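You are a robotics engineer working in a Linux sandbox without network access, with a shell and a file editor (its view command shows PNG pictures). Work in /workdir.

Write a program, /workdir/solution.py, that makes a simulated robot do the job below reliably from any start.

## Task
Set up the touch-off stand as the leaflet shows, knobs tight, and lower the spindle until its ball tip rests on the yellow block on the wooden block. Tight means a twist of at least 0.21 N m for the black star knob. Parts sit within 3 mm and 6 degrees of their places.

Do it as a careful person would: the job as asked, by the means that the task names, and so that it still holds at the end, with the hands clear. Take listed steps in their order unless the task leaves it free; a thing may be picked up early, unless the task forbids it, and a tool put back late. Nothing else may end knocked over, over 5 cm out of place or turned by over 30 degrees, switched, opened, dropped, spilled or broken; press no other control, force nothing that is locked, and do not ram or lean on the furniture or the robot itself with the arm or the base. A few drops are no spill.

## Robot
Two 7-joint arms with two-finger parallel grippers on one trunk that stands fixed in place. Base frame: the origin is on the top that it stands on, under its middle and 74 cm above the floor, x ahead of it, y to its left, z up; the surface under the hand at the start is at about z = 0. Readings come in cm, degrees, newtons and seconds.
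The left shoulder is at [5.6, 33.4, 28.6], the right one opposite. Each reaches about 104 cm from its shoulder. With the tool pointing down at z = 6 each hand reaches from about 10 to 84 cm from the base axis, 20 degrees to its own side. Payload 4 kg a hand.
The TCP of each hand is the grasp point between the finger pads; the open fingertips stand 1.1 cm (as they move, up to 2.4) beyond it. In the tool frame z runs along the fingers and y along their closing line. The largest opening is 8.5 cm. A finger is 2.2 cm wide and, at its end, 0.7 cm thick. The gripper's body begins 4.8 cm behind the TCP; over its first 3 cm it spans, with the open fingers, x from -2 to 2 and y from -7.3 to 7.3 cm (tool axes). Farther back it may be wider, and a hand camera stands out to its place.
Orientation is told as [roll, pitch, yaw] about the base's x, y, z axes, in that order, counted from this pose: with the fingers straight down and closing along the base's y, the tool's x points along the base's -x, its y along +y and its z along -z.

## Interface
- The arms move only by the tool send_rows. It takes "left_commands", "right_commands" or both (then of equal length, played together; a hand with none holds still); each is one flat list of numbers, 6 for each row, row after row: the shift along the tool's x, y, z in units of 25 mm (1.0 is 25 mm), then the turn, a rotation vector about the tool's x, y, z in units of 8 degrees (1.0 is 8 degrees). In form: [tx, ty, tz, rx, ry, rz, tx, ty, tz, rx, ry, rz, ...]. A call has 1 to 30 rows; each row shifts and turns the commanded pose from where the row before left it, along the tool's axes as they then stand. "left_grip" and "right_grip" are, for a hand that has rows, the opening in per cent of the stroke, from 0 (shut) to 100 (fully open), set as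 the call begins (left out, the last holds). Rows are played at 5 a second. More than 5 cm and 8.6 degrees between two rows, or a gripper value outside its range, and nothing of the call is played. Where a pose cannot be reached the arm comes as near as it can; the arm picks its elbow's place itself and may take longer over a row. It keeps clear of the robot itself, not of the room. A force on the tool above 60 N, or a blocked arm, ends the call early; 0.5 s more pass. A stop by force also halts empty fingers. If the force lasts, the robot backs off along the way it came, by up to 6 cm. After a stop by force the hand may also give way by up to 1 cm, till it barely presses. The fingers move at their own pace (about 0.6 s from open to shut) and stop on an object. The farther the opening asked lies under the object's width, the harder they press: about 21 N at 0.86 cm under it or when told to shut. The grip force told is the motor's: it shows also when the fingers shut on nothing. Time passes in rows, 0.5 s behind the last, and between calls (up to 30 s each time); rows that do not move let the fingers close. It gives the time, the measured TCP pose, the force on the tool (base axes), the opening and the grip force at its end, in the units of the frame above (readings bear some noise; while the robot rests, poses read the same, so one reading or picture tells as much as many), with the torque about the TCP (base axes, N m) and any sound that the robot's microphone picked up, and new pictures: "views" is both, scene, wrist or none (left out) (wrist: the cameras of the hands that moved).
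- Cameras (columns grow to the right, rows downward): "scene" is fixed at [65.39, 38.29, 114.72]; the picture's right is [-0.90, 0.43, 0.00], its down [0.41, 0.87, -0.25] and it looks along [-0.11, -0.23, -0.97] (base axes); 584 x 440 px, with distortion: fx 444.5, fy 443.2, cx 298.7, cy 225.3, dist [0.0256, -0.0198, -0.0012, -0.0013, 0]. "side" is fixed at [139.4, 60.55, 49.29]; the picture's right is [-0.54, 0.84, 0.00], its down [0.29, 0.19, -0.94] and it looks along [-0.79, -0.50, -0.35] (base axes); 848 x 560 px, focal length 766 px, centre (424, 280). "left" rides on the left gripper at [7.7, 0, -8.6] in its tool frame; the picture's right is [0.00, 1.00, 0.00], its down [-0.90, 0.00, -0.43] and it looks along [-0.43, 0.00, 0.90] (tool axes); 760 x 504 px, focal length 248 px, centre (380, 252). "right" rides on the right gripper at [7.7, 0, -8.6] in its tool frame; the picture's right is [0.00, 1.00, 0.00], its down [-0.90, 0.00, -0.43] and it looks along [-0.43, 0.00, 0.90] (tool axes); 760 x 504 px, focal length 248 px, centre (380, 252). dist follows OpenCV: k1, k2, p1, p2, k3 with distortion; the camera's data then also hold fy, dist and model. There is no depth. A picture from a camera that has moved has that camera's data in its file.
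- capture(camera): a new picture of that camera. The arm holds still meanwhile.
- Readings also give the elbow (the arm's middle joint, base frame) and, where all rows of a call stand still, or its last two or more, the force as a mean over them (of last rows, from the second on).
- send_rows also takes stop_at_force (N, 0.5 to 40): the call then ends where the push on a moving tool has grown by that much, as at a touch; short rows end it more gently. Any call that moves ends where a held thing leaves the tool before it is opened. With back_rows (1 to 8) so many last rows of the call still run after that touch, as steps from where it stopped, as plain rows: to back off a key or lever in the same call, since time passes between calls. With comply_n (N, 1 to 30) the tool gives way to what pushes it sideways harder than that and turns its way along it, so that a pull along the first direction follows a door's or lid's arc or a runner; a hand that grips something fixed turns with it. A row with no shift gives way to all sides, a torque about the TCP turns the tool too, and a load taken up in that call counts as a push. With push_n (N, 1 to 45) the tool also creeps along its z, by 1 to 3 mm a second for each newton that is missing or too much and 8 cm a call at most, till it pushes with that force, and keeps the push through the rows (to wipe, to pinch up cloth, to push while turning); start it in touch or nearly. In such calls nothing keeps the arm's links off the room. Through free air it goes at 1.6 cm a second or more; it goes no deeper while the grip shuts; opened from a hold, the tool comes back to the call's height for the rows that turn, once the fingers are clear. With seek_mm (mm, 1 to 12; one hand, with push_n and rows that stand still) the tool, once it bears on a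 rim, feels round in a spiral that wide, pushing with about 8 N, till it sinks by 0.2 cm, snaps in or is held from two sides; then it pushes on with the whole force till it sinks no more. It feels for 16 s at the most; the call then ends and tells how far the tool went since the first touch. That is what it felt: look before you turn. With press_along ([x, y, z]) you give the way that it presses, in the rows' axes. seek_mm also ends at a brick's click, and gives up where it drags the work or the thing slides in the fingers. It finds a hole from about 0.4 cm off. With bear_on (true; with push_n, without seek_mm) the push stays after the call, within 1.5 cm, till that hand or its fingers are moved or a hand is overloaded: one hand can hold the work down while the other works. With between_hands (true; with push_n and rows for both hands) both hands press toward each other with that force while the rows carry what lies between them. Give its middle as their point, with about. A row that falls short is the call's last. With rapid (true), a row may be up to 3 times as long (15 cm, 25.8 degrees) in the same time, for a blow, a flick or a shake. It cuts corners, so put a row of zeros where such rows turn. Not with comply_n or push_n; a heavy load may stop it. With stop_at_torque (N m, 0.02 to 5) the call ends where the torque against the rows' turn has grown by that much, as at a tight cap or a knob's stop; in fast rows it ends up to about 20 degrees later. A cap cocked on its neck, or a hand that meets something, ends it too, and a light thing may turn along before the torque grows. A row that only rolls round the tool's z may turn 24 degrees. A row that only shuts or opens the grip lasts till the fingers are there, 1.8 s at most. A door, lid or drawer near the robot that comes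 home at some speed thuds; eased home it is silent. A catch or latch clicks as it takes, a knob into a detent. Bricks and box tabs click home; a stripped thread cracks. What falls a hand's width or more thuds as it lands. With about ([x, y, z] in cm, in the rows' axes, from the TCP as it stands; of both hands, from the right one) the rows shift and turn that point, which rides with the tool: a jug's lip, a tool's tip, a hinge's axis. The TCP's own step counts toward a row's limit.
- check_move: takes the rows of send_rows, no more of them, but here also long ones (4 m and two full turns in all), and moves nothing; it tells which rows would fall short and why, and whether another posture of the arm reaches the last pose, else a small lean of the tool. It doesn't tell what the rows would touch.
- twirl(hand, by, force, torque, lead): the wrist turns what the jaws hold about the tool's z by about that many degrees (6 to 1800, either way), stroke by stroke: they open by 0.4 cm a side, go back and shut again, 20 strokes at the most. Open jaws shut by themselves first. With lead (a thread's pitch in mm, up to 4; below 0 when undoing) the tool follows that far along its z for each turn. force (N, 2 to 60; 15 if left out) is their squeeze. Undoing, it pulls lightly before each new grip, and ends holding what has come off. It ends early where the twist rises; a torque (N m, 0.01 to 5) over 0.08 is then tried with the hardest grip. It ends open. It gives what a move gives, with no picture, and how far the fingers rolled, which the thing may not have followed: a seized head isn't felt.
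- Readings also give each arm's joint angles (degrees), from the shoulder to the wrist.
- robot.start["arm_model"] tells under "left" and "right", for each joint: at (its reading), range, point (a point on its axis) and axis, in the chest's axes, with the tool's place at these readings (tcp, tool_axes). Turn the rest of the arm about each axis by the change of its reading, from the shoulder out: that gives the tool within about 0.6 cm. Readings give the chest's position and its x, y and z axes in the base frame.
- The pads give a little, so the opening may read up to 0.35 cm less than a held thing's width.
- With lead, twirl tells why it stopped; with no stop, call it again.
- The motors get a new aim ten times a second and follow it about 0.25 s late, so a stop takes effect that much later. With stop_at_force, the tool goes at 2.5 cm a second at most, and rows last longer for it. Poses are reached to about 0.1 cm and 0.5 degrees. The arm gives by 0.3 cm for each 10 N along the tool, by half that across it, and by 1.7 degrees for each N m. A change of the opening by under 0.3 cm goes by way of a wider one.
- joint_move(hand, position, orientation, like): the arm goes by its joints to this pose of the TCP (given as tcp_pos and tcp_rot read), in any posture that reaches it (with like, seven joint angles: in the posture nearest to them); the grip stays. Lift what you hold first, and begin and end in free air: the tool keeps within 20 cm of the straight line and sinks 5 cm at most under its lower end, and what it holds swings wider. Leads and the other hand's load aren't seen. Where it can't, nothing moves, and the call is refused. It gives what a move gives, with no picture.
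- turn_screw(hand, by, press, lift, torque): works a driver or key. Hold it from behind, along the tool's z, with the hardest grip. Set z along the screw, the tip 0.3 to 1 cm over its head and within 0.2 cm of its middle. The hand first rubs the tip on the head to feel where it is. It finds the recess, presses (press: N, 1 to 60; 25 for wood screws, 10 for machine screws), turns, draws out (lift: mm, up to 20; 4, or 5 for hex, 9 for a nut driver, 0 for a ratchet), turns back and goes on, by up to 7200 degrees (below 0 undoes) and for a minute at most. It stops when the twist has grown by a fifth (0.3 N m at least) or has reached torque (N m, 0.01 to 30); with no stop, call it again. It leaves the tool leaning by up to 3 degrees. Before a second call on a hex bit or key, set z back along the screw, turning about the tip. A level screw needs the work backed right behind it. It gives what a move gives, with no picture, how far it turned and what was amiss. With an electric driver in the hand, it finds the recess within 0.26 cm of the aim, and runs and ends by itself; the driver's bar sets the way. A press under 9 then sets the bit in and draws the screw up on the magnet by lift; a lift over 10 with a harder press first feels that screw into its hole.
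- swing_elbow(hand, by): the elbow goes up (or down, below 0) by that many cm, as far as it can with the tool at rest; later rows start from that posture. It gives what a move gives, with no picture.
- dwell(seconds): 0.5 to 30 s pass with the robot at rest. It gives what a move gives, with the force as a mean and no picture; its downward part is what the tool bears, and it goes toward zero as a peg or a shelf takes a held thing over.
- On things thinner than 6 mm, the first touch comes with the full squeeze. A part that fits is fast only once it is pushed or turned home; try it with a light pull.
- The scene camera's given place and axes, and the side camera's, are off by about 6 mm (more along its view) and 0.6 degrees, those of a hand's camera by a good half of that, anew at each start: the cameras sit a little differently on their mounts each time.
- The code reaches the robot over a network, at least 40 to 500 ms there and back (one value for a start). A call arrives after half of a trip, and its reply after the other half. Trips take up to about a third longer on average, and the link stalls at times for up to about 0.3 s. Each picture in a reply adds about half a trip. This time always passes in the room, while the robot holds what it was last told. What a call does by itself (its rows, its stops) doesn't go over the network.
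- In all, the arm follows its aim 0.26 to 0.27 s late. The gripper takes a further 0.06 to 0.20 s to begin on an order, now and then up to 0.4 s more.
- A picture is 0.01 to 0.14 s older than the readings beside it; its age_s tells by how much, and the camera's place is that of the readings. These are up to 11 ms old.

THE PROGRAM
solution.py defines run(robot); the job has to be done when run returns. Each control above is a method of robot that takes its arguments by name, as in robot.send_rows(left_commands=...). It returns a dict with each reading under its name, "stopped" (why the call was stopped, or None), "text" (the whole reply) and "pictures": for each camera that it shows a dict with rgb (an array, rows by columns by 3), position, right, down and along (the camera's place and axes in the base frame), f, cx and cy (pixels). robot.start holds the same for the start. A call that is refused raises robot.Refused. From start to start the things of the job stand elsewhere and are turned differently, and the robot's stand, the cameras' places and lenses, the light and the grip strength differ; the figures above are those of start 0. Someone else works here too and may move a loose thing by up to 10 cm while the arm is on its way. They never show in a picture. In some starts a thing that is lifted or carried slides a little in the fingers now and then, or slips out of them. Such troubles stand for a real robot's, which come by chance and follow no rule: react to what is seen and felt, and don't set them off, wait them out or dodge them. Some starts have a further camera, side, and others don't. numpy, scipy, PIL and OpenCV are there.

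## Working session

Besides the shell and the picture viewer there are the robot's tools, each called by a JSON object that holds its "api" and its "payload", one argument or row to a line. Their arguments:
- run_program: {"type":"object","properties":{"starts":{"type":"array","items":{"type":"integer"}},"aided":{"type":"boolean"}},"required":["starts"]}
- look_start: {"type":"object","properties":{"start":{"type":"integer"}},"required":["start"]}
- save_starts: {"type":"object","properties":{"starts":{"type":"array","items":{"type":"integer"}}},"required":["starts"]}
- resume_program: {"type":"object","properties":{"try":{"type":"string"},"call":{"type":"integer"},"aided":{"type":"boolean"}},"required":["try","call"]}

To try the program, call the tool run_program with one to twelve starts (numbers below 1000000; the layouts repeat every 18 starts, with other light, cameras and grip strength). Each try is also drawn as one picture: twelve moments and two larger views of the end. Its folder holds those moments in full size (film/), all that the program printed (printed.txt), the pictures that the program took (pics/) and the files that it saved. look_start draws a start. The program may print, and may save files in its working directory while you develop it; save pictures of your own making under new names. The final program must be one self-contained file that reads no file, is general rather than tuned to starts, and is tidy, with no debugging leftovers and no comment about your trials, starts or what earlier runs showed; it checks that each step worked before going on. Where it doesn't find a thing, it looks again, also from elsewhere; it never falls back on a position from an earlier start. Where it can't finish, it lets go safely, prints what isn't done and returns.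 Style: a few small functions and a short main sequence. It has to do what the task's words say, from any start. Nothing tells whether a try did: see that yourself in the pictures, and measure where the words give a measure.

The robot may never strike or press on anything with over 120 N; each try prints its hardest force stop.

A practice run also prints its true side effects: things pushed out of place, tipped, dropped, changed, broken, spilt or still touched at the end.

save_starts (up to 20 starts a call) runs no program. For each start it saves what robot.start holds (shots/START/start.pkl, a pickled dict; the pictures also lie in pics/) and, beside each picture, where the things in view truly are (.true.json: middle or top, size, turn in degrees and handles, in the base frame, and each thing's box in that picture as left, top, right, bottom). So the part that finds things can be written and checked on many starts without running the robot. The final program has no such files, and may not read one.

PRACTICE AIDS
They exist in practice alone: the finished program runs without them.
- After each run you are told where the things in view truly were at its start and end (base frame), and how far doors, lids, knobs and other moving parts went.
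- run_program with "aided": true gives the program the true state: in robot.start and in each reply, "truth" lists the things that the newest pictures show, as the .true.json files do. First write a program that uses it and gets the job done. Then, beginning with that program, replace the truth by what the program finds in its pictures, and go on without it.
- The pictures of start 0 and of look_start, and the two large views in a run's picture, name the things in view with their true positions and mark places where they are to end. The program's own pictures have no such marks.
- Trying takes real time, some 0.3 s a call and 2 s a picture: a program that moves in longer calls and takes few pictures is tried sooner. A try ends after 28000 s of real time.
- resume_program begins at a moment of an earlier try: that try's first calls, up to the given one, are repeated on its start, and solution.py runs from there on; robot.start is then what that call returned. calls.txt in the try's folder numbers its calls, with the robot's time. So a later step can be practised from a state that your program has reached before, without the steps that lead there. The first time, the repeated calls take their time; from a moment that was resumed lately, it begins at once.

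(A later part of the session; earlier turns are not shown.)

```bash
cd /workdir; cat src/h_work*; cat tmp/tail.py tmp/chaos.py
```

```text
# ---------------------------------------------------------------- handling the parts

PITCH_MM, TWIST = 1.25, 0.3  # of the studs' thread; what the knobs are tightened to, in N m
NUDGES = (0, 0.14, -0.14)  # across the pads, for each go at a seat in one grip


def pick(room, arm, part, grip, posture):
    """Go over a part, look at it closely, and lift it."""
    roomy = room.clearance(carried(arm.chain(posture)[2], hand_balls(STROKE, STROKE)), room.obstacles(arm)).min() > 0.5
    hidden = room.hidden((arm.chain(posture)[2] @ arm.mount)[None, :3, 3], part.middle())[0] > 1
    if hidden:
        inspect(room, part)
    travel(room, arm, posture)
    if not hidden:
        arm.fingers(STROKE if roomy else grip.opening)
        study(room, part, room.view(arm.side))
    goal = part.nearest(part.pose, arm.pose @ inv(grip.pose)) @ grip.pose
    off = step_of(inv(arm.pose) @ shift(z=HOVER) @ goal)
    cost, _ = assess(room, arm, goal[None], grip.balls(0.1), room.obstacles(arm), HOVER)
    if norm(off[:3]) > 2.5 or norm(off[3:]) > 15 or cost[0] == np.inf:
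        raise Trouble(f"the {part.name} needs another grip")
    with dip(arm, grip.opening):
        arm.fingers(grip.opening)
        if descend(arm, goal, [(HOVER, 1), (1.5, 0.5), (0.6, 0.25), (0, 0.15)], 8):
            raise Trouble(f"the hand met something over the {part.name}")
        arm.fingers(0)
        if abs(arm.opening - grip.width) > 0.45:
            raise Trouble(f"the fingers missed the {part.name}")
        arm.hold(part, grip, goal @ inv(grip.pose))


def gauge(room, arm):
    """Measure how the held part has slid between the pads: likeliest not at all, else down and about their line."""
    part, view = arm.part, room.view(arm.side, depth=20)
    pattern, pads = Pattern(part.shape, view, view.clear), arm.pose @ shift(z=fingertip(arm.grip.width) - 1)
    axes = arm.pose @ turn("y", np.degrees(np.arctan2(arm.pose[2, 0], arm.pose[2, 2])))
    spins, whirl = (part.alike()[:4], 8) if part.shape is KNOB else ([UPRIGHT], 0.3)
    merit, spin = max(((refine(pattern, part.pose @ spin, np.r_[ASKEW[:5] / 50, whirl])[0], spin) for spin in spins), key=MERIT)
    found, trials = [(max(0.12, merit), part.pose)], [(0, 0, 0.3, 0.06), (0, 0.3, 0.3, 0.14)]
    if merit < FAINT:
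        trials += [(angle, 0.5, 0.5, 0.14) for angle in range(-75, 76, 15)]
    for angle, aside, down, doubt in trials:
        guess, slack = pads @ turn("y", angle) @ inv(pads) @ part.pose @ spin, np.array([aside, 0.05, down, 0.3, 4, whirl])
        for start in (guess, pattern.settle(guess, 2 * slack, axes)[1]):
            merit, pose = refine(pattern, start, slack, axes)
            found.append((merit - doubt - 0.02 * (start is not guess), pose @ inv(spin)))
    arm.hold(part, arm.grip, max(found, key=MERIT)[1])


def carry(room, arm, targets, ease=0.15):
    """Carry the held part over the best of the targets. Returns that one, or None if none is in reach."""
    for _ in range(3):
        _, index, _, posture = cheapest(room, arm, targets, arm.grip.pose[None], 0, arm.grip.balls(ease))
        if index is None:
            return None
        travel(room, arm, posture)
        gauge(room, arm)
        tool = targets.poses[index] @ arm.grip.pose
        cost, _ = assess(room, arm, tool[None], arm.grip.balls(ease), room.obstacles(arm), targets.rise)
        if cost[0] + slant(tool[2, :3], targets.lean + 5) < np.inf:
            return targets.poses[index]


def lower(arm, goal, entry):
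    """Lower the held part to a pose and a little beyond. Returns whether it came to bear on something."""
    return descend(arm, goal @ arm.grip.pose, [(entry + 2, 0.8), (entry + 0.9, 0.3), (entry + 0.4, 0.15), (-0.9, 0.25)], 6)


def lay_down(room, arm):
    """Lay the held part on a clear spot of the table or, with none in reach, put it down where the hand is."""
    part = arm.part
    for ease in (0.15, 0.7):
        if (goal := carry(room, arm, free_places(room, arm, part), ease)) is not None:
            break
    else:
        goal = shift(z=-apply(part.pose, part.shape.points)[:, 2].min()) @ part.pose
    with dip(arm, arm.grip.opening):
        if lower(arm, goal, 0.5) and part.pose[2, 3] > goal[2, 3] + 1:
            part.missed.append(part.middle(goal))
            raise Trouble(f"something lies under the {part.name}")
        arm.part = None


def tighten(arm):
    """Screw down the knob between the fingers; one that binds early is undone again."""
    turns = 0
    while turns < 8:
        stopped = arm.call("twirl", hand=arm.side, by=1080, lead=PITCH_MM, torque=TWIST, force=20)
        turns += arm.reply["fingers rolled"] / 360
        if stopped and turns > 4 and "torque asked for" in arm.reply["stopped"]:
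            return
        if stopped:
            arm.call("twirl", hand=arm.side, by=-min(1800, 360 * turns + 90), lead=-PITCH_MM, force=20)
            break
    raise Trouble("the knob did not screw down")


def insert(room, arm, goal):
    """Lower the held part into its seat, feel that it is home, and let go."""
    def height():
        return part.pose[2, 3] - goal[2, 3]

    part = arm.part
    goal = shift(*NUDGES[part.jams] * np.cross(arm.pose[:3, 1], [0, 0, 1])) @ goal
    if part.shape is KNOB:
        goal = shift(*(part.middle(goal) - part.middle())) @ part.pose
    with dip(arm, arm.grip.opening):
        bears = lower(arm, goal, part.entry)
        if height() > part.play:
            gauge(room, arm)
        if part.play < height() < part.entry + 0.3 and part.shape in (WOOD, YELLOW, BRIDGE):
            arm.rows(np.zeros((3, 6)), push_n=8, seek_mm=4, press_along=(-arm.pose[2, :3]).tolist())
        if not bears or height() > part.play:
            part.jams += 1
            raise Trouble(f"the {part.name} did not come home")
        arm.part = None
        if part.shape is KNOB:
            tighten(arm)


def shows_seated(room, part, view):
    """Whether a view shows the part in its seat."""
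    goal = room.stand.pose @ part.seat
    pattern = Pattern(part.shape, view, room.mask(view, part, apply(goal, part.shape.points)[:, 2].max()))
    merit, pose = refine(pattern, goal, ASKEW / 3)
    return merit > FAINT and norm(part.middle(pose) - part.middle(goal)) < 0.3 and tilt(pose[2, 2]) < 4


def confirm(room, arm, part):
    """See that the part just let go is in its seat, with more looks if need be. A knob has shown it by coming tight."""
    part.pose = room.stand.pose @ part.seat
    part.seated = (part.shape is KNOB or shows_seated(room, part, room.view(arm.side))
                   or any(shows_seated(room, part, look(room, [arm], part.middle(), 14)) for _ in range(2)))
    if not part.seated:
        with suppress(Trouble):
            study(room, part, room.view(arm.side))
        raise Trouble(f"the {part.name} is not in its seat")


def fingertips(lean):
    """Poses of the shut hand that lean so much, with the fingertips just over the origin."""
    return shift(z=0.4 + 1.15 * abs(np.sin(np.radians(lean)))) @ turn("y", lean) @ DOWN @ shift(z=-fingertip(0))


def rake(room, arm, posture, start, end):
    """Set the shut fingertips down at one pose, draw them to another, and ease off."""
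    travel(room, arm, posture)
    with dip(arm, 0):
        arm.fingers(0)
        if descend(arm, start, [(HOVER, 1), (2, 0.5), (0, 0.25)], 6):
            raise Trouble("the fingertips met something on their way down")
        arm.slide(end, 0.6, stop_at_force=15)
        arm.slide(shift(*unit((start - end)[:3, 3])) @ arm.pose, 0.3)


def drag(room, bridge):
    """Draw the bridge nearer to an arm, with the fingertips in its hole."""
    arm = min(room.arms, key=lambda arm: norm(arm.shoulder - bridge.middle()))
    balls, solids = hand_balls(0, 0), room.obstacles(arm, bridge)
    lean, across = grid(range(-50, 51, 5), (-0.5, 0, 0.5)).T
    tools = shift(across) @ fingertips(lean)
    targets = Targets(None, shift(*bridge.middle()[:2]) @ turn("z", range(0, 360, 15)), np.zeros(24))
    cost, t, g, posture = cheapest(room, arm, targets, tools, 0, balls)
    if cost == np.inf:
        raise Trouble("the bridge is out of reach")
    start, upright = targets.poses[t] @ tools[[g, len(tools) // 2]]
    pulls = grid(range(-24, 25, 2), range(-24, 25, 2), [0])
    ways = shift(*np.moveaxis(np.linspace(0, pulls, 12), -1, 0))
    gaps = room.clearance(carried(ways @ shift(z=1.5) @ bridge.pose, bridge.shape.balls()), solids).min((0, 2))
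    costs = (norm((bridge.middle() + pulls - arm.shoulder)[:, :2], axis=1) - 64).clip(0) + norm(pulls, axis=1) / 4
    costs += np.where(gaps > 0, 0, np.inf) + assess(room, arm, ways[-1] @ upright, balls, solids, HOVER)[0]
    rake(room, arm, posture, start, ways[-1, costs.argmin()] @ upright)
    bridge.pose = shift(*(arm.pose - upright)[:2, 3]) @ bridge.pose


def shove(room, part):
    """Push a part a little way toward open ground."""
    points, balls, plans = apply(part.pose, part.shape.points[::5]), hand_balls(0, 0), []
    heading, reach = grid(range(0, 360, 15), (3, 7)).T
    ways = turn("z", heading)[:, :3, 0]
    behind = ((part.middle() - points) @ ways.T).max(0) + 1.7
    stages = np.linspace(-behind, reach + 1.7 - behind, 4)[..., None] * ways + [*part.middle()[:2], points[:, 2].min()]
    path = points + (np.linspace(0, reach, 6)[..., None] * ways + [0, 0, 0.3])[:, :, None]
    barred = np.where(room.space(path, part).min((0, 2)) < -0.3, np.inf, RANDOM.random(len(ways)))
    yaw, lean, raised = grid(range(0, 360, 30), range(-60, 61, 20), (0, 1)).T
    tools = shift(z=raised) @ turn("z", yaw) @ fingertips(lean)
    for arm in room.arms:
        costs = barred + spot_costs(room, arm, part, part.middle() * [1, 1, 0] + reach[:, None] * ways)
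        for way in np.argsort(costs)[:np.isfinite(costs).sum()]:
            poses = shift(*stages[:, way].T)[:, None] @ tools
            extra, postures = assess(room, arm, poses[0], balls, room.obstacles(arm), HOVER)
            for stage in poses[1:]:
                live = np.isfinite(extra)
                extra[live] += assess(room, arm, stage[live], balls, room.obstacles(arm, part), HOVER)[0] / 3
            best = (extra := extra + slant(tools[:, 2, :3], 70) + raised).argmin()
            if extra[best] < np.inf:
                plans.append((costs[way] + extra[best], arm, postures[best], *poses[[0, -1], best], reach[way] * ways[way]))
                break
    if not plans:
        raise Trouble(f"the {part.name} cannot be got at as it lies")
    _, *plan, push = min(plans, key=itemgetter(0))
    rake(room, *plan)
    part.pose = shift(*push) @ part.pose
    part.lose()


def fetch(room, part, aims):
    """Pick a part up for the first of the aims that some grip allows. Returns whether there is such a grip."""
    for aim, spare in itertools.product(aims, (1.8, 0.9)):
        if plan := choose_grip(room, part, aim, spare):
            arm, grip, posture = plan
            pick(room, arm, part, grip, posture)
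            return True
    return False


def make_reachable(room, part):
    """For a part that no grip suits: look closer, then draw it nearer, take a neighbour away or push it clear."""
    inspect(room, part)
    points = apply(part.pose, part.shape.points)
    gaps = {other: other.shape.distance(apply(inv(other.pose), points)).min() for other in room.loose(part)}
    neighbours = [other for other in sorted(gaps, key=gaps.get) if gaps[other] < 6]
    if part.shape is BRIDGE and min(norm((arm.shoulder - part.middle())[:2]) for arm in room.arms) > 68:
        drag(room, part)
    elif not (fetch(room, part, (seat, free_places)) or any(fetch(room, other, [free_places]) for other in neighbours)):
        shove(room, part)


def advance(room, part):
    """Take the next step toward seating a part."""
    arm = next((arm for arm in room.arms if arm.part), None)
    on_plate = [other for other in room.loose(part)
                if (abs(apply(inv(room.stand.pose) @ other.pose, other.shape.points))[:, :2] < [13, 5.5]).all(1).any()]
    if arm:
        goal = carry(room, arm, seat(room, arm, part, 5)) if arm.part is part and part.jams < len(NUDGES) else None
        if goal is None:
            arm.part.jams = 0
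            lay_down(room, arm)
        else:
            try:
                insert(room, arm, goal)
            except Slip:
                if part.shape is KNOB:
                    raise
            confirm(room, arm, part)
    elif part.pose is None:
        search(room, part)
    elif not (any(fetch(room, other, [free_places]) for other in on_plate) or fetch(room, part, (seat, free_places))):
        make_reachable(room, part)


# ---------------------------------------------------------------- the job


def attempt(step, *arguments, tries=3):
    """Repeat a step until it works. Returns its result, or None."""
    for _ in range(tries):
        try:
            return step(*arguments)
        except Trouble as trouble:
            print(trouble)


def take_stock(room):
    """Find the stand, measure it with both hands' cameras and find the parts. Returns whether that worked."""
    views = attempt(find_stand, room, room.robot.start["pictures"], tries=1) or attempt(find_stand, room, {})
    if views:
        arms = sorted(room.arms, key=lambda arm: -norm(arm.shoulder - room.stand.middle()))
        close = [view for arm in arms for view in attempt(calibrate, room, arm, tries=2) or []]
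        if close:
            measure_leaflet(room, close)
            find(room, room.parts, close + views)
    return any(arm.calibrated for arm in room.arms)


def install(room, part):
    for _ in range(40):
        attempt(advance, room, part, tries=1)
        if part.seated or part.searches > 1:
            break
    return part.seated


def withdraw(room):
    """Lay down whatever is still held and take both hands clear."""
    for arm in room.arms:
        if arm.part:
            attempt(lay_down, room, arm)
    for arm in room.arms:
        attempt(park, room, arm)


def run(robot):
    room = Room(robot)
    if take_stock(room):
        all(install(room, part) for part in room.parts)
    withdraw(room)
    undone = [part.name for part in room.parts if not part.seated]
    print("Not in place: " + ", ".join(undone) if undone else "The stand is set up and the spindle rests on the block.")


# ================= development tail
import pickle as _pickle, time as _time, traceback as _tb
np.set_printoptions(precision=2, suppress=True, linewidth=200)
_LOG = []; _CAP = [800, 2600]
class _Rec:
    def __init__(s, robot):
        s.r, s.start, s.Refused, s.clock, s.t0, s.truth = robot, robot.start, robot.Refused, 0, _time.time(), robot.start.get("truth")
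        _LOG.append(("start", {}, s.strip(robot.start)))
    def strip(s, r):
        return {**r, "pictures": {c: {k: v for k, v in p.items() if k != "rgb"} for c, p in r.get("pictures", {}).items()}}
    def __getattr__(s, name):
        def f(**k):
            if len(_LOG) > _CAP[0] or s.clock > _CAP[1]: raise RuntimeError('development cap')
            try: r = getattr(s.r, name)(**k)
            except s.Refused as e:
                _LOG.append((name, k, str(e))); print("      REFUSED", len(_LOG) - 1, name, e); raise
            _LOG.append((name, k, s.strip(r))); s.clock = r.get("clock", s.clock); s.truth = r.get("truth") or s.truth
            h = k.get("hand") or ("left" if "left_commands" in k else "right")
            odd = [l for l in r.get("text", "").split("\n") if "sound" in l or "heard" in l]
            if name == "twirl": print("      twirl", len(_LOG) - 1, r.get("fingers rolled"), r.get("strokes"), r["stopped"], r[h + "_tcp_pos"], r[h + "_joint angles"], odd)
            elif r.get("stopped") or odd: print("      stop", len(_LOG) - 1, name, r.get("stopped", "")and r["stopped"][:70], r.get(h + "_tcp_pos"), r.get(h + "_contact_force"), r.get(h + "_moment"), odd)
            if name == "joint_move" and not r["stopped"]:
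                d = abs(np.array(r[h + "_joint angles"]) - k["like"]).max()
                if d > 8: print("      posture differs", len(_LOG) - 1, np.round(k["like"]), r[h + "_joint angles"])
            return r
        return f
_R = [None]
def _say(*a): print(f"  [{len(_LOG) - 1} t{_R[0].clock:.0f}/{_time.time() - _R[0].t0:.0f}]", *a, flush=True)
def _true(part):
    key = {"wooden block": "wood", "yellow block": "yellow"}.get(part.name, part.name.split()[-1])
    ts = [t for t in _R[0].truth or [] if key in t["name"]]
    if not ts or part.pose is None: return ""
    t = min(ts, key=lambda t: norm(part.middle() - t["centre"]))
    return f"err {part.middle() - t['centre']} true tilt {t['tilt']}"
def _wrap(name, after):
    f = globals()[name]
    def g(*a, **k):
        pre = a[1].grip.pose if name == "gauge" else None
        r = f(*a, **k); after(r, *a, **({"pre": pre} if name == "gauge" else {})); return r
    globals()[name] = g
_M = []
_wrap("refine", lambda r, *a: _M.append(r))
def _top(n): return " ".join(f"{m:.2f}" for m, _ in _M[-n:])
_wrap("calibrate", lambda r, room, arm: _say("calibrated", arm.side, step_of(room.stand.pose).round(3).tolist(), step_of(arm.mount)))
_wrap("take_stock", lambda r, room: _say("stock", room.table.tolist(), [(p.name[:4], None if p.pose is None else p.middle().round(1).tolist()) for p in room.parts + [room.leaflet]]) or [_say("   ", p.name, _true(p)) for p in room.parts])
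_wrap("recognise", lambda r, room, part, view, thorough: thorough and _say("recognise", part.name, f"merit {r[0]:.2f} shown {r[2]:.2f} moved", part.middle(r[1]) - part.middle(), f"tilt {tilt(r[1][2, 2]):.0f}"))
_wrap("study", lambda r, room, part, view: _say("study", part.name, part.middle(), _true(part)))
_wrap("measure_leaflet", lambda r, room, views: _say("leaflet", apply(room.leaflet.pose, np.array([[0, 0, 0.]]))[0] + 2.18 * unit(room.leaflet.pose[:3, 1] * [1, 1, 0]), np.degrees(np.arctan2(*room.leaflet.pose[1::-1, 0])).round(1), [(t["centre"], t["yaw"]) for t in _R[0].start.get("truth") or [] if "leaflet" in t["name"]]))
_wrap("pick", lambda r, room, arm, part, grip, q: _say("picked", part.name, arm.side, f"tilt {tilt(-arm.pose[2, 2]):.0f} width {arm.opening} off", step_of(inv(grip.pose) @ arm.grip.pose)))
_wrap("gauge", lambda r, room, arm, pre: _say("gauge", _top(5), "slid", apply(inv(arm.grip.pose), arm.part.shape.middle[None])[0] - apply(inv(pre), arm.part.shape.middle[None])[0], f"ry {step_of(inv(arm.grip.pose) @ pre)[4]:.1f}", _true(arm.part)))
_wrap("lower", lambda r, arm, goal, entry: _say("lowered", f"{r} off", step_of(inv(goal) @ arm.part.pose), f"tool tilt {tilt(-arm.pose[2, 2]):.0f}"))
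_wrap("shows_seated", lambda r, room, part, view: _say("seated?", part.name, r, _top(1), step_of(inv(room.stand.pose @ part.seat) @ _M[-1][1]), _true(part)))
for _n in ("drag", "shove", "make_reachable"): _wrap(_n, lambda r, *a, _n=_n: _say(_n, "done"))
_wrap("lay_down", lambda r, room, arm: _say("laid down"))
_wrap("search", lambda r, room, part: _say("found", part.name, part.middle(), f"tilt {tilt(part.pose[2, 2]):.0f}", _true(part)))
_wrap("install", lambda r, room, part: _say("== installed", part.name, r, f"cpu {_time.process_time():.0f}"))
#CHAOS
_run = run
def run(robot):
    _R[0] = _Rec(robot); _say("begin", _time.strftime("%H:%M:%S"), list(robot.start["pictures"]))
    try: _run(_R[0])
    except Exception: _tb.print_exc(); print(_tb.format_exc())
    finally: _say("end", _time.strftime("%H:%M:%S")); _pickle.dump(_LOG, open("log.pkl", "wb"))

_install, _CR = install, np.random.default_rng()
_CAP[:] = 1000, 3000
def _toss(room, part):
    if part.pose is None: return
    ways, height = resting(part.shape, *turn("x", [180, 165, 150, 135, 120, 90]), *turn("y", [165, 150, 135, 120, 90])), _CR.uniform(2, 7)
    prefer = tilt(-ways[:, 2, 2]) / 2 if _CR.random() < 0.75 else _CR.random(len(ways)) * 30
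    spots = apply(room.stand.pose, np.c_[_CR.uniform(-22, 22, 200), _CR.uniform(-15, 13, 200), np.zeros(200)])
    spots = spots[room.space(spots + [0, 0, height + 3], part) > min(part.shape.radius, 7) + 0.5][:6]
    w, at, yaw, alike = grid(range(len(ways)), range(len(spots)), range(0, 360, 30), range(0, part.symmetry, 1 + part.symmetry // 8)).astype(int).T
    targets = Targets(part, shift(*spots[at, :2].T, height + 1.4) @ turn("z", yaw) @ ways[w] @ part.alike()[alike], at * 2.0 + prefer[w], 110, 2)
    if not fetch(room, part, [lambda *a: targets]): return _say("CHAOS no grip", part.name)
    arm = next(arm for arm in room.arms if arm.part)
    _, index, _, posture = cheapest(room, arm, targets, arm.grip.pose[None], 0, arm.grip.balls(0.15))
    if index is None: return
    travel(room, arm, posture)
    arm.part = None; arm.fingers(STROKE); _say("CHAOS dropped", part.name, part.middle(), f"tilt {tilt(part.pose[2, 2]):.0f}"); part.lose()
def install(room, part):
    attempt(_toss, room, part, tries=1)
    return _install(room, part)
def tighten(arm): arm.call("twirl", hand=arm.side, by=240, lead=PITCH_MM, torque=TWIST, force=20)
```

```bash
cd /workdir; cat tmp/ds.py tmp/kb.py tmp/kg.py tmp/kg2.py tmp/t47.py tmp/sub.py; ls runs | tail -30; ls tmp | head -150
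```

```text
# dataset of captures with the true state
exec(open('/workdir/tmp/dev.py').read())
import os,re
def info(name):
    """calibration from printed.txt"""
    g=Log(name); t=open(g.dir+'/printed.txt').read(); mounts={}; stand=None
    for m in re.finditer(r'calibrated (\w+) (\[.*?\]) \[(.*?)\]',t):
        stand=motion(np.array(eval(m[2]))); mounts[m[1]]=motion(np.array(m[3].split(),float))
    tb=re.search(r'stock (\[\[.*?\]\])',t); return g,stand,mounts,np.array(eval(tb[1]))
RUNS=[os.path.basename(d) for p in ('009','010','011') for d in sorted(glob.glob(f'/workdir/runs/{p}_*'))]
def pose_of(t):
    sh=SHAPES[key(t)]
    if key(t) in('leaflet',): return true_pose(t)
    return true_pose(t)
if __name__=='__main__':
    out=[]
    for name in RUNS:
        g=Log(name+'/'[:0]) if 0 else None
        d='/workdir/runs/'+name; L=pickle.load(open(d+'/log.pkl','rb'))
        for k,l in enumerate(L):
            if l[0]!='capture' or isinstance(l[2],str): continue
            (c,p),=l[2]['pictures'].items()
            for t in l[2].get('truth') or []:
                if key(t)=='knob' and t['centre'][2]<3.2: out.append((name,k,c,t['tilt'],round(float(norm(np.array(t['centre'])-p['position']))),t['centre']))
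    pickle.dump(out,open('/workdir/tmp/knobs.pkl','wb'))
    import collections
    print(collections.Counter((c if c in('scene','side') else 'near' if d<35 else 'far',round(tl/30)*30) for _,_,c,tl,d,_ in out))
_I={}
def scene(name,k):
    """room with the true state at capture k, the view, and the true things"""
    if name not in _I: _I[name]=info(name)
    g,stand,mounts,table=_I[name]; g.start=g.reply(0); room=Room(g); base=true_room(g,g.i if g.i<36 else g.i%18)
    room.stand.pose,room.table,room.wall,room.leaflet.pose=stand,table,base.wall,base.leaflet.pose
    for a in room.arms: a.mount=mounts.get(a.side,a.mount); a.calibrated=True
    last={}
    for l in g.L[:k+1]:
        if isinstance(l[2],str): continue
        tt=l[2].get('truth') or []; kn=[t for t in tt if key(t)=='knob']
        for t in tt:
            if key(t) and key(t)!='knob': last[key(t)]=t
        if len(kn)==2: last['k0'],last['k1']=kn
        elif kn:
            j=min(('k0','k1'),key=lambda j: norm(np.subtract(last[j]['centre'],kn[0]['centre'])) if j in last else 20); last[j]=kn[0]
    true={}
    for p,j in zip(room.parts,('wood','yellow','bridge','k0','k1','bushing','spindle')):
        t=last.get(j)
        if t is None: continue
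        true[p]=t; p.pose=true_pose(t)
        if p.shape is SPINDLE and g.i%18 in (0,1,14): p.pose=p.pose@shift(z=6.4)@turn('x',180)@shift(z=-6.4)
        p.seated=any(norm(p.middle()-q.middle(stand@q.seat))<1 for q in room.parts if q.shape is p.shape)
    return room,g.view(room,k),true
exec(open('/workdir/tmp/ds.py').read().replace("if __name__=='__main__'","if 0"))
from multiprocessing import Pool
D=pickle.load(open('/workdir/tmp/knobs.pkl','rb')); seen=set(); C=[]
for name,k,c,tl,d,ctr in D:
    tag=(name,round(ctr[0]),round(ctr[1]),d//5 if tl else 0)
    if c in('scene','side') or d>36 or tag in seen or (not tl and d>24): continue
    seen.add(tag); C.append((name,k,tl,d,ctr))
NEG=[('011_start50',290,(27.6,-.88,6.65)),('011_start50',324,(27.5,-9.5,6.65)),('011_start36',329,(50.5,-43.4,1.15)),('011_start36',345,(60,-43.5,1.15)),('011_start36',337,(50.5,10.5,14.8))]
def one(a):
    name,k,tl,d,ctr=a; R=np.random.default_rng(k)
    room,v,true=scene(name,k); p=min([p for p in true if p.shape is KNOB],key=lambda p:norm(p.middle()-ctr))
    for q in room.parts:
        if q is not p and q.pose is not None and not q.seated and q.middle()[2]>7: q.pose=None
    at=v.pixels(apply(p.pose,KNOB.points))
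    if v.clear[at].mean()<.9 or room.hidden(v.pose[None,:3,3],p.middle())[0]>0: return
    lvl=1.4*(ctr[2]>2.3); p.pose=shift(*(ctr[:2]+R.normal(0,.9,2)),lvl)@turn('z',R.random()*360)@p.rests[R.integers(4)]; p.last=p.middle() if tl else None
    t0=time.process_time(); merit,pose,shown=recognise(room,p,v,True); pat=Pattern(KNOB,v,room.mask(v,p,lvl))
    err=norm(p.middle(pose)-ctr); terr=abs(tilt(pose[2,2])-tl)
    return (tl,merit,err,terr,f"{name[4:]:8s} {k:3d} d{d} tilt {tl:3d} -> {tilt(pose[2,2]):3.0f} merit {merit:.2f} col {pat.scores(pose[None,None],900)[0,0]:.2f} err {err:.2f} shown {shown:.2f} cpu {time.process_time()-t0:.1f}")
if __name__=='__main__':
    with Pool(2) as P: out=[r for r in P.map(one,C,4) if r]
    for r in sorted(out):
        if r[1]<.62 or r[2]>.35 or r[3]>12 or '-a' in sys.argv: print(r[4])
    for lo,hi in((0,30),(30,78),(78,120),(120,181)):
        m=np.array([r[1:4] for r in out if lo<=r[0]<hi]); print(lo,len(m),'merit q',np.quantile(m[:,0],[0,.1,.5]),'err q',np.quantile(m[:,1],[.5,.9,1]),'wrong rest',(m[:,2]>12).sum())
exec(open('/workdir/tmp/ds.py').read().replace("if __name__=='__main__'","if 0"))
from multiprocessing import Pool
# search episodes for knobs: all captures between a loss and the next pick
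C=[]
for name in RUNS:
    lost=None
    for l in open(f'/workdir/runs/{name}/printed.txt'):
        m=re.match(r'\s+(?:\[|stop )(\d+)',l)
        if m: k=int(m[1])
        if re.search('CHAOS dropped \w+ knob|knob left the fingers',l) and lost is None: lost=k
        elif 'picked' in l and lost is not None: C.append((name,lost,k)); lost=None
J=[]
for name,a,b in C:
    g=Log(name); caps=[(k,c) for k,c in g.caps() if a<k<b]; pick=caps[:4]+caps[4:40:3]
    h=g.L[a][1].get('hand') or ('left' if 'left_commands' in g.L[a][1] else 'right')
    J+=[(name,k,c,b,g.readings(a)[h+'_tcp_pos']) for k,c in pick]
def one(j):
    name,k,c,b,at=j; room,v,true=scene(name,k); kn=[p for p in true if p.shape is KNOB]
    _,_,t0=scene(name,max(kk for kk,_ in _I[name][0].caps() if kk<b-6))
    loose=[p for p in kn if not p.seated]
    if not loose: return []
    p=min(loose,key=lambda p:(true[p]['tilt']<5,norm(p.middle()-at))); ctr=p.middle(); vis=v.clear[v.pixels(apply(p.pose,KNOB.points))].mean()>.8 and room.hidden(v.pose[None,:3,3],ctr)[0]==0
    p.pose=None; p.last=np.array(at,float); t=time.process_time()
    S=[(m,p.middle(P),tilt(P[2,2])) for m,P in sightings(room,p,v)]
    return [(name,k,c,vis,norm(ctr-v.pose[:3,3]),true[p]['tilt'],ctr,np.array(at),S,time.process_time()-t)]
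if __name__=='__main__':
    print(len(C),len(J))
    with Pool(2) as P: out=sum(P.map(one,J,4),[])
    pickle.dump(out,open('/workdir/tmp/kg.pkl','wb'))
import pickle,numpy as np
from numpy.linalg import norm
np.set_printoptions(precision=2,suppress=True,linewidth=170)
out=pickle.load(open('/workdir/tmp/kg.pkl','rb')); T={}; F={}
for name,k,c,vis,d,tl,ctr,at,S,cpu in out:
    cl=c if c in('scene','side') else 'near' if d<45 else 'far'
    good=[m for m,x,t in S if norm(x-ctr)<3.5]; bad=[(m,x,t) for m,x,t in S if norm(x-ctr)>=3.5]
    if vis: T.setdefault(cl,[]).append(max(good,default=0))
    if vis and max(good,default=0)<.5 and cl!='far': print('MISS',name,k,c,f'd{d:.0f} tilt {tl}',ctr,np.array(good))
    for m,x,t in bad:
        F.setdefault(c if c in('scene','side') else 'wrist',[]).append(m)
        if m>.48: print('   false',name,k,c,f'{m:.2f}',x,f'{t:.0f} from loss {norm((x-at)[:2]):.0f}')
for c,v in T.items(): print('true',c,len(v),np.quantile(v,[.1,.25,.5,.75]))
for c,v in F.items(): print('false',c,len(v),np.sort(v)[::-1][:12])
print('cpu',np.mean([o[-1] for o in out]),'travel',np.sort(list({round(norm((o[6]-o[7])[:2])) for o in out})))
exec(open('/workdir/tmp/dev.py').read())
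def crop(g,k,pt,half=45,out=300):
    (c,p),=g.reply(k)['pictures'].items(); v=View(p,camera_pose(p),[]); u=v.project(np.array([pt],float))[0]
    im=cv2.getRectSubPix(v.rgb.clip(0,255).astype(np.uint8),(2*half,2*half),tuple(map(float,u))); im=cv2.resize(im,(out,out),interpolation=cv2.INTER_CUBIC)
    cv2.putText(im,f'{g.i}:{k} {c}',(3,14),0,.45,(255,0,255),1); return im
if __name__=='__main__':
    g=Log('011_start36'); h=Log('011_start50'); print([(k,c) for k,c in h.caps() if 280<k<365])
    ims=[crop(g,303,(44.1,34.8,1.2),20),crop(g,304,(44.1,34.8,1.2),20),crop(g,321,(44.1,34.8,1.2)),crop(g,353,(44.1,34.8,1.2)),crop(g,329,(50.6,-43.3,1.2)),
      crop(h,290,(27.6,-.8,6.7)),crop(h,293,(27.6,-.8,6.7)),crop(h,324,(27.5,-9.6,6.7)),crop(h,355,(57.1,-31.4,1.5)),crop(h,362,(57.1,-31.4,1.5))]
    montage(ims,5)
def sub(f,a,b):
    f='/workdir/src/'+f; s=open(f).read(); assert s.count(a)==1,(f,a,s.count(a)); open(f,'w').write(s.replace(a,b))
002_start0
003_start3
004_start3
006_start3
007_start3
008_start0
008_start3
009_start10
009_start9
010_start12
010_start17
010_start19
010_start23
010_start3
010_start32
010_start34
010_start8
011_start36
011_start40
011_start41
011_start42
011_start43
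011_start45
011_start47
011_start50
a.png
b.png
ba.py
bak
chaos.py
col.pkl
dev.py
dims.py
ds.py
e1.py
e2.py
e3.py
e4.py
e5.py
e6.py
e7.py
e8.py
kb.py
kg.pkl
kg.py
kg2.py
kin.py
knobs.pkl
leaf0.png
leaf1.png
leaf2.png
lf.py
list.py
m0.png
m1.png
mc.py
mc0.txt
mc1.txt
mock.py
o0.png
o1.txt
o13.png
o2.png
o2.txt
o8.png
pole.py
ps.log
q.py
r.py
r2.py
rect.py
sa.pkl
sb.pkl
sub.py
t1.py
t10.py
t11.py
t12.py
t13.py
t14.py
t15.py
t16.py
t17.py
t18.py
t19.py
t2.py
t20.py
t21.py
t22.py
t23.py
t24.py
t25.py
t26.py
t27.py
t28.py
t29.py
t3.py
t30.py
t31.py
t32.py
t33.py
t34.py
t35.py
t36.py
t37.py
t38.py
t39.py
t4.py
t40.py
t41.py
t42.py
t43.py
t44.py
t45.py
t46.py
t47.py
t48.py
t49.py
t5.py
t6.py
t7.py
t8.py
t9.py
tail.py
v.py
x3.npy
```

```bash
cd /workdir; export OMP_NUM_THREADS=1 OPENBLAS_NUM_THREADS=1; cat tmp/dev.py; python3 tmp/kg2.py
```

```text
import pickle,json,glob,sys,time
for f in sorted(glob.glob('/workdir/src/[a-z]_*.py')): exec(compile(open(f).read(),f,'exec'))
np.set_printoptions(precision=2,suppress=True,linewidth=170)
SHAPES={'wood':WOOD,'yellow':YELLOW,'bridge':BRIDGE,'bushing':BUSHING,'knob':KNOB,'spindle':SPINDLE,'leaflet':LEAFLET}
def key(t):
    for k in SHAPES:
        if k in t['name']: return k
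def true_pose(t):
    k=key(t); sh=SHAPES[k]
    if k=='leaflet': return shift(*t['centre'][:2])@turn('z',t['yaw'])@shift(y=-2.18,z=13.47)@turn('x',60)
    if k=='spindle': return shift(*t['centre'])@turn('z',t['yaw']-90)@turn('y',t['tilt'])@shift(z=-6.4)
    return shift(*t['centre'])@turn('z',t['yaw'])@turn('x',t['tilt'])@shift(z=-t['size'][2]/2)
def truth(i):
    d={}
    for f in glob.glob(f'/workdir/shots/{i}/pics/*.true.json'):
        for t in json.load(open(f))['things']: d[(t['name'],tuple(t['centre']))]=t
    return [d[k] for k in sorted(d)]
def start(i): return pickle.load(open(f'/workdir/shots/{i}/start.pkl','rb'))
STARTS=list(range(36))+[44,62]
def draw(im,v,sh,T,col=(0,255,0),k=1):
    E=sh.edges((inv(T)@v.pose)[:3,3])
    for p in v.project(apply(T,E[:,:3])): cv2.circle(im,tuple(((p+.5)*k).astype(int)),0 if k<3 else 1,col,-1)

STANDS={0:(50,9.6,180),17:(40,9.5,180),3:(60,-9.53,0),5:(50,-9.55,0),9:(25.4,5,-90),11:(25.4,-14.6,-90),13:(25.4,10,-90),14:(25.5,-4.8,-90)}
for a,bs in {0:(1,2,7,10,12),3:(4,6,8,16),9:(15,)}.items():
    for b in bs: STANDS[b]=STANDS[a]
def stand_pose(i):
    x,y,a=STANDS[i%18]; return shift(x,y)@turn('z',a)
class Still:
    def __init__(s,i): s.start=start(i)

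def table_of(i):
    x,y,a=STANDS[i%18]
    return np.array([[-7,y-70,0],[78,y+70,0.]]) if a==-90 else np.array([[-12,-42.5,0],[120,42.5,0.]])
def true_room(robot,i):
    room=Room(robot); room.stand.pose=stand_pose(i); room.table=table_of(i); T=truth(i); k=0
    for p in room.parts+[room.leaflet]:
        tt=[t for t in T if SHAPES[key(t)] is p.shape]; t=tt[k if p.shape is KNOB else 0]; k+=p.shape is KNOB
        p.pose=true_pose(t)
        if p.shape is SPINDLE and i%18 in (0,1,14): p.pose=p.pose@shift(z=6.4)@turn('x',180)@shift(z=-6.4)
    behind=np.round(room.stand.pose[:3,1])
    room.wall=[(Shape(slab("any",0,200,10,200,1)),turn('z',np.degrees(np.arctan2(behind[1],behind[0])))@shift((room.table@behind).max()+10.5))]
    return room

class Log:
    def __init__(s,name):
        s.dir=sorted(glob.glob(f'/workdir/runs/{name}*'),key=len)[0]; s.L=pickle.load(open(s.dir+'/log.pkl','rb')); s.i=int(s.dir.split('start')[-1])
        s.n=np.cumsum([not isinstance(r,str) for _,_,r in s.L])-1
    def reply(s,k):
        r=dict(s.L[k][2]); r['pictures']={c:{**p,'rgb':cv2.imread(s.file(k,c))[...,::-1]} for c,p in r['pictures'].items()}; return r
    def file(s,k,c):
        if not hasattr(s,'files'):
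            ks=[j for j,l in enumerate(s.L) if j and not isinstance(l[2],str) and l[2]['pictures']]
            fs=sorted((f for f in glob.glob(s.dir+'/pics/*.png') if '/000_' not in f),key=lambda f:int(f.split('/')[-1].split('_')[0])); s.files=dict(zip(ks,fs))
        return s.files[k] if k else f'{s.dir}/pics/000_{c}.png'
    def readings(s,k):
        while isinstance(s.L[k][2],str) or 'left_tcp_pos' not in s.L[k][2]: k-=1
        return s.L[k][2]
    def room(s):
        s.start=s.reply(0); return true_room(s,s.i)
    def view(s,room,k):
        for a in room.arms: a.reply=s.readings(k)
        (c,p),=s.reply(k)['pictures'].items(); return room.view(c,p)
    def caps(s): return [(k,l[1]['camera']) for k,l in enumerate(s.L) if l[0]=='capture']
def montage(ims,n,f='/workdir/tmp/a.png'):
    ims=list(ims)
    while len(ims)%n: ims.append(ims[0]*0)
    cv2.imwrite(f,np.vstack([np.hstack(ims[i:i+n]) for i in range(0,len(ims),n)])[...,::-1])
def overlay(v,items,box=None,k=1,mask=None):
    im=v.rgb.clip(0,255); im=(im*(.6+.4*(v.clear if mask is None else mask)[...,None])).astype(np.uint8); im=cv2.resize(im,None,fx=k,fy=k,interpolation=cv2.INTER_CUBIC)
    for (sh,T),col in zip(items,[(0,255,0),(255,0,0),(0,255,255)]*5): draw(im,v,sh,T,col,k)
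    return im if box is None else im[box[1]*k:box[3]*k,box[0]*k:box[2]*k]
def calibrated(name,skip=0):
    g=Log(name); room=g.room(); caps=g.caps()[skip:]
    for grp in (caps[:3],caps[3:6]):
        arm=room.arms[grp[0][1]=='right']; room.stand.pose,ch=fit_mount(stand_pose(g.i),[g.view(room,k) for k,_ in grp]); arm.mount=arm.mount@ch; arm.calibrated=True
        print(name,arm.side,step_of(room.stand.pose)[[0,1,5]],step_of(ch))
    return g,room
def held_truth(g,k,arm,part):
    tt=[t for t in g.L[k][2]['truth'] if key(t) and SHAPES[key(t)] is part.shape]
    return min(tt,key=lambda t:norm(t['centre']-arm.pose[:3,3]))
   false 010_start23 93 left 0.50 [45.91 -8.08  6.85] 65 from loss 48
   false 010_start23 93 left 0.55 [45.47 -7.85  6.7 ] 0 from loss 48
MISS 010_start23 96 side d100 tilt 90 [80.04  2.52  1.5 ] []
MISS 010_start23 103 scene d126 tilt 90 [80.04  2.52  1.5 ] []
   false 011_start36 302 right 0.52 [45.87  7.99  6.85] 65 from loss 20
   false 011_start36 302 right 0.55 [45.43  7.85  6.7 ] 0 from loss 20
   false 011_start36 303 scene 0.48 [50.34 10.63 14.84] 90 from loss 20
   false 011_start36 303 scene 0.50 [50.57 10.48 14.84] 90 from loss 20
MISS 011_start36 314 scene d118 tilt 180 [44.1  34.8   1.25] []
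   false 011_start36 314 scene 0.51 [50.83 10.61 14.84] 90 from loss 20
   false 011_start36 314 scene 0.49 [50.54 10.51 14.84] 90 from loss 20
MISS 011_start36 322 left d21 tilt 180 [44.1  34.8   1.25] []
MISS 011_start36 340 scene d118 tilt 180 [44.1  34.8   1.25] []
   false 011_start36 346 left 0.49 [48.94 10.44 14.84] 90 from loss 19
   false 011_start36 346 left 0.50 [48.98 10.09 14.84] 90 from loss 20
MISS 011_start36 360 left d32 tilt 180 [44.1  34.8   1.25] []
MISS 011_start36 475 left d17 tilt 180 [71.4   5.    1.25] []
   false 011_start36 476 right 0.52 [-12.49   9.96   1.3 ] 65 from loss 77
   false 011_start36 476 right 0.57 [-11.55   9.07   1.15] 0 from loss 76
   false 011_start36 476 right 0.53 [45.87  8.09  6.85] 65 from loss 18
   false 011_start36 476 right 0.50 [45.62  7.8   6.7 ] 0 from loss 19
MISS 011_start36 477 scene d115 tilt 180 [71.4   5.    1.25] []
   false 011_start36 477 scene 0.51 [50.83 10.58 14.84] 90 from loss 14
   false 011_start36 477 scene 0.50 [50.6  10.16 14.84] 90 from loss 14
   false 011_start40 195 left 0.48 [-7.67 23.07  1.15] 0 from loss 61
   false 011_start40 195 left 0.53 [-4.58 20.76  1.15] 0 from loss 57
   false 011_start40 195 left 0.55 [55.09 -8.37  6.85] 65 from loss 11
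   false 011_start40 195 left 0.50 [55.11 -7.79  6.7 ] 0 from loss 12
MISS 011_start40 205 scene d134 tilt 180 [23.9  -3.5   1.25] []
   false 011_start40 212 left 0.50 [-4.59 20.77  1.15] 0 from loss 57
   false 011_start40 212 left 0.51 [55.41 -8.35  6.85] 65 from loss 12
   false 011_start40 212 left 0.51 [55.11 -7.84  6.7 ] 0 from loss 12
   false 011_start40 236 right 0.54 [58.71 -9.99 14.84] 90 from loss 33
MISS 011_start40 242 left d21 tilt 180 [ 10.4  -19.6    1.25] []
MISS 011_start40 315 scene d119 tilt 180 [67.9   0.9   1.25] []
   false 011_start41 257 left 0.50 [ 47.13 -13.82  14.55] 180 from loss 19
MISS 011_start41 260 side d170 tilt 90 [ 15.71 -18.35   1.5 ] []
MISS 011_start41 265 left d20 tilt 90 [ 15.71 -18.35   1.5 ] []
MISS 011_start42 282 scene d139 tilt 65 [ 55.22 -19.74   1.28] []
MISS 011_start42 339 scene d138 tilt 180 [ 62.9  -27.4    1.25] []
MISS 011_start42 375 scene d139 tilt 180 [ 33.7  -34.4    1.25] []
   false 011_start42 375 scene 0.48 [47.6  -5.13  2.55] 0 from loss 24
MISS 011_start42 380 right d22 tilt 180 [ 33.7  -34.4    1.25] []
MISS 011_start43 276 left d37 tilt 180 [43.6  30.4   1.25] []
MISS 011_start43 287 left d35 tilt 180 [43.6  30.4   1.25] []
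MISS 011_start45 175 left d22 tilt 180 [ 45.7  -27.4    1.25] []
   false 011_start47 350 scene 0.52 [37.87 44.87  1.3 ] 65 from loss 49
   false 011_start47 350 scene 0.62 [37.63 43.95  1.15] 0 from loss 48
   false 011_start47 350 scene 0.52 [21.22 -4.62 14.84] 90 from loss 11
   false 011_start47 350 scene 0.52 [21.86 -4.59 14.55] 0 from loss 12
MISS 011_start47 351 side d122 tilt 90 [20.55  4.6   1.5 ] []
   false 011_start47 351 side 0.60 [70.34 -0.76  1.3 ] 65 from loss 58
   false 011_start47 351 side 0.52 [70.39 -0.53  1.3 ] 65 from loss 58
MISS 011_start47 359 scene d149 tilt 90 [20.55  4.6   1.5 ] []
   false 011_start47 365 left 0.49 [71.67 -0.39  1.3 ] 65 from loss 59
MISS 011_start47 368 side d122 tilt 90 [20.55  4.6   1.5 ] []
   false 011_start47 368 side 0.56 [70.47 -0.95  1.44] 90 from loss 58
   false 011_start47 368 side 0.55 [70.39 -0.59  1.3 ] 65 from loss 58
   false 011_start47 374 right 0.49 [ 78.01 -67.79   1.15] 0 from loss 96
MISS 011_start47 384 scene d149 tilt 90 [20.55  4.6   1.5 ] []
   false 011_start47 384 scene 0.60 [27.27 47.11  1.15] 0 from loss 47
   false 011_start47 384 scene 0.64 [41.44 48.65  1.15] 0 from loss 54
MISS 011_start47 394 side d122 tilt 90 [20.55  4.6   1.5 ] []
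MISS 011_start47 411 scene d149 tilt 90 [20.55  4.6   1.5 ] []
   false 011_start47 411 scene 0.50 [ 29.91 -39.36   1.15] 0 from loss 46
   false 011_start47 411 scene 0.48 [26.65 -7.63 14.55] 0 from loss 18
MISS 011_start50 236 side d86 tilt 66 [30.04 12.78  1.38] []
MISS 011_start50 256 right d21 tilt 90 [ 57.11 -31.45   1.5 ] []
   false 011_start50 290 right 0.52 [27.88 -1.07  6.7 ] 0 from loss 41
   false 011_start50 290 right 0.49 [ 28.02 -15.85  14.55] 0 from loss 32
   false 011_start50 299 right 0.48 [27.78 -0.59  6.7 ] 0 from loss 41
   false 011_start50 308 right 0.49 [27.46 -0.27  6.7 ] 0 from loss 41
   false 011_start50 487 left 0.52 [26.01 -4.09 14.7 ] 65 from loss 17
   false 011_start50 487 left 0.51 [26.12 -4.03 14.84] 90 from loss 18
MISS 011_start50 490 side d119 tilt 90 [ 10.45 -18.41   1.5 ] []
true far 10 [0. 0. 0. 0.]
true side 18 [0.   0.   0.71 0.76]
true scene 14 [0. 0. 0. 0.]
true near 26 [0.   0.   0.65 0.69]
false wrist 217 [0.57 0.55 0.55 0.55 0.54 0.53 0.53 0.52 0.52 0.52 0.52 0.51]
false scene 112 [0.64 0.62 0.6  0.52 0.52 0.52 0.51 0.51 0.5  0.5  0.5  0.49]
false side 28 [0.6  0.56 0.55 0.52 0.48 0.47 0.46 0.45 0.44 0.42 0.41 0.4 ]
cpu 4.170099132683101 travel [ 1  2  3  4  7  8  9 11 13 17 20 21 23 24 29]
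```

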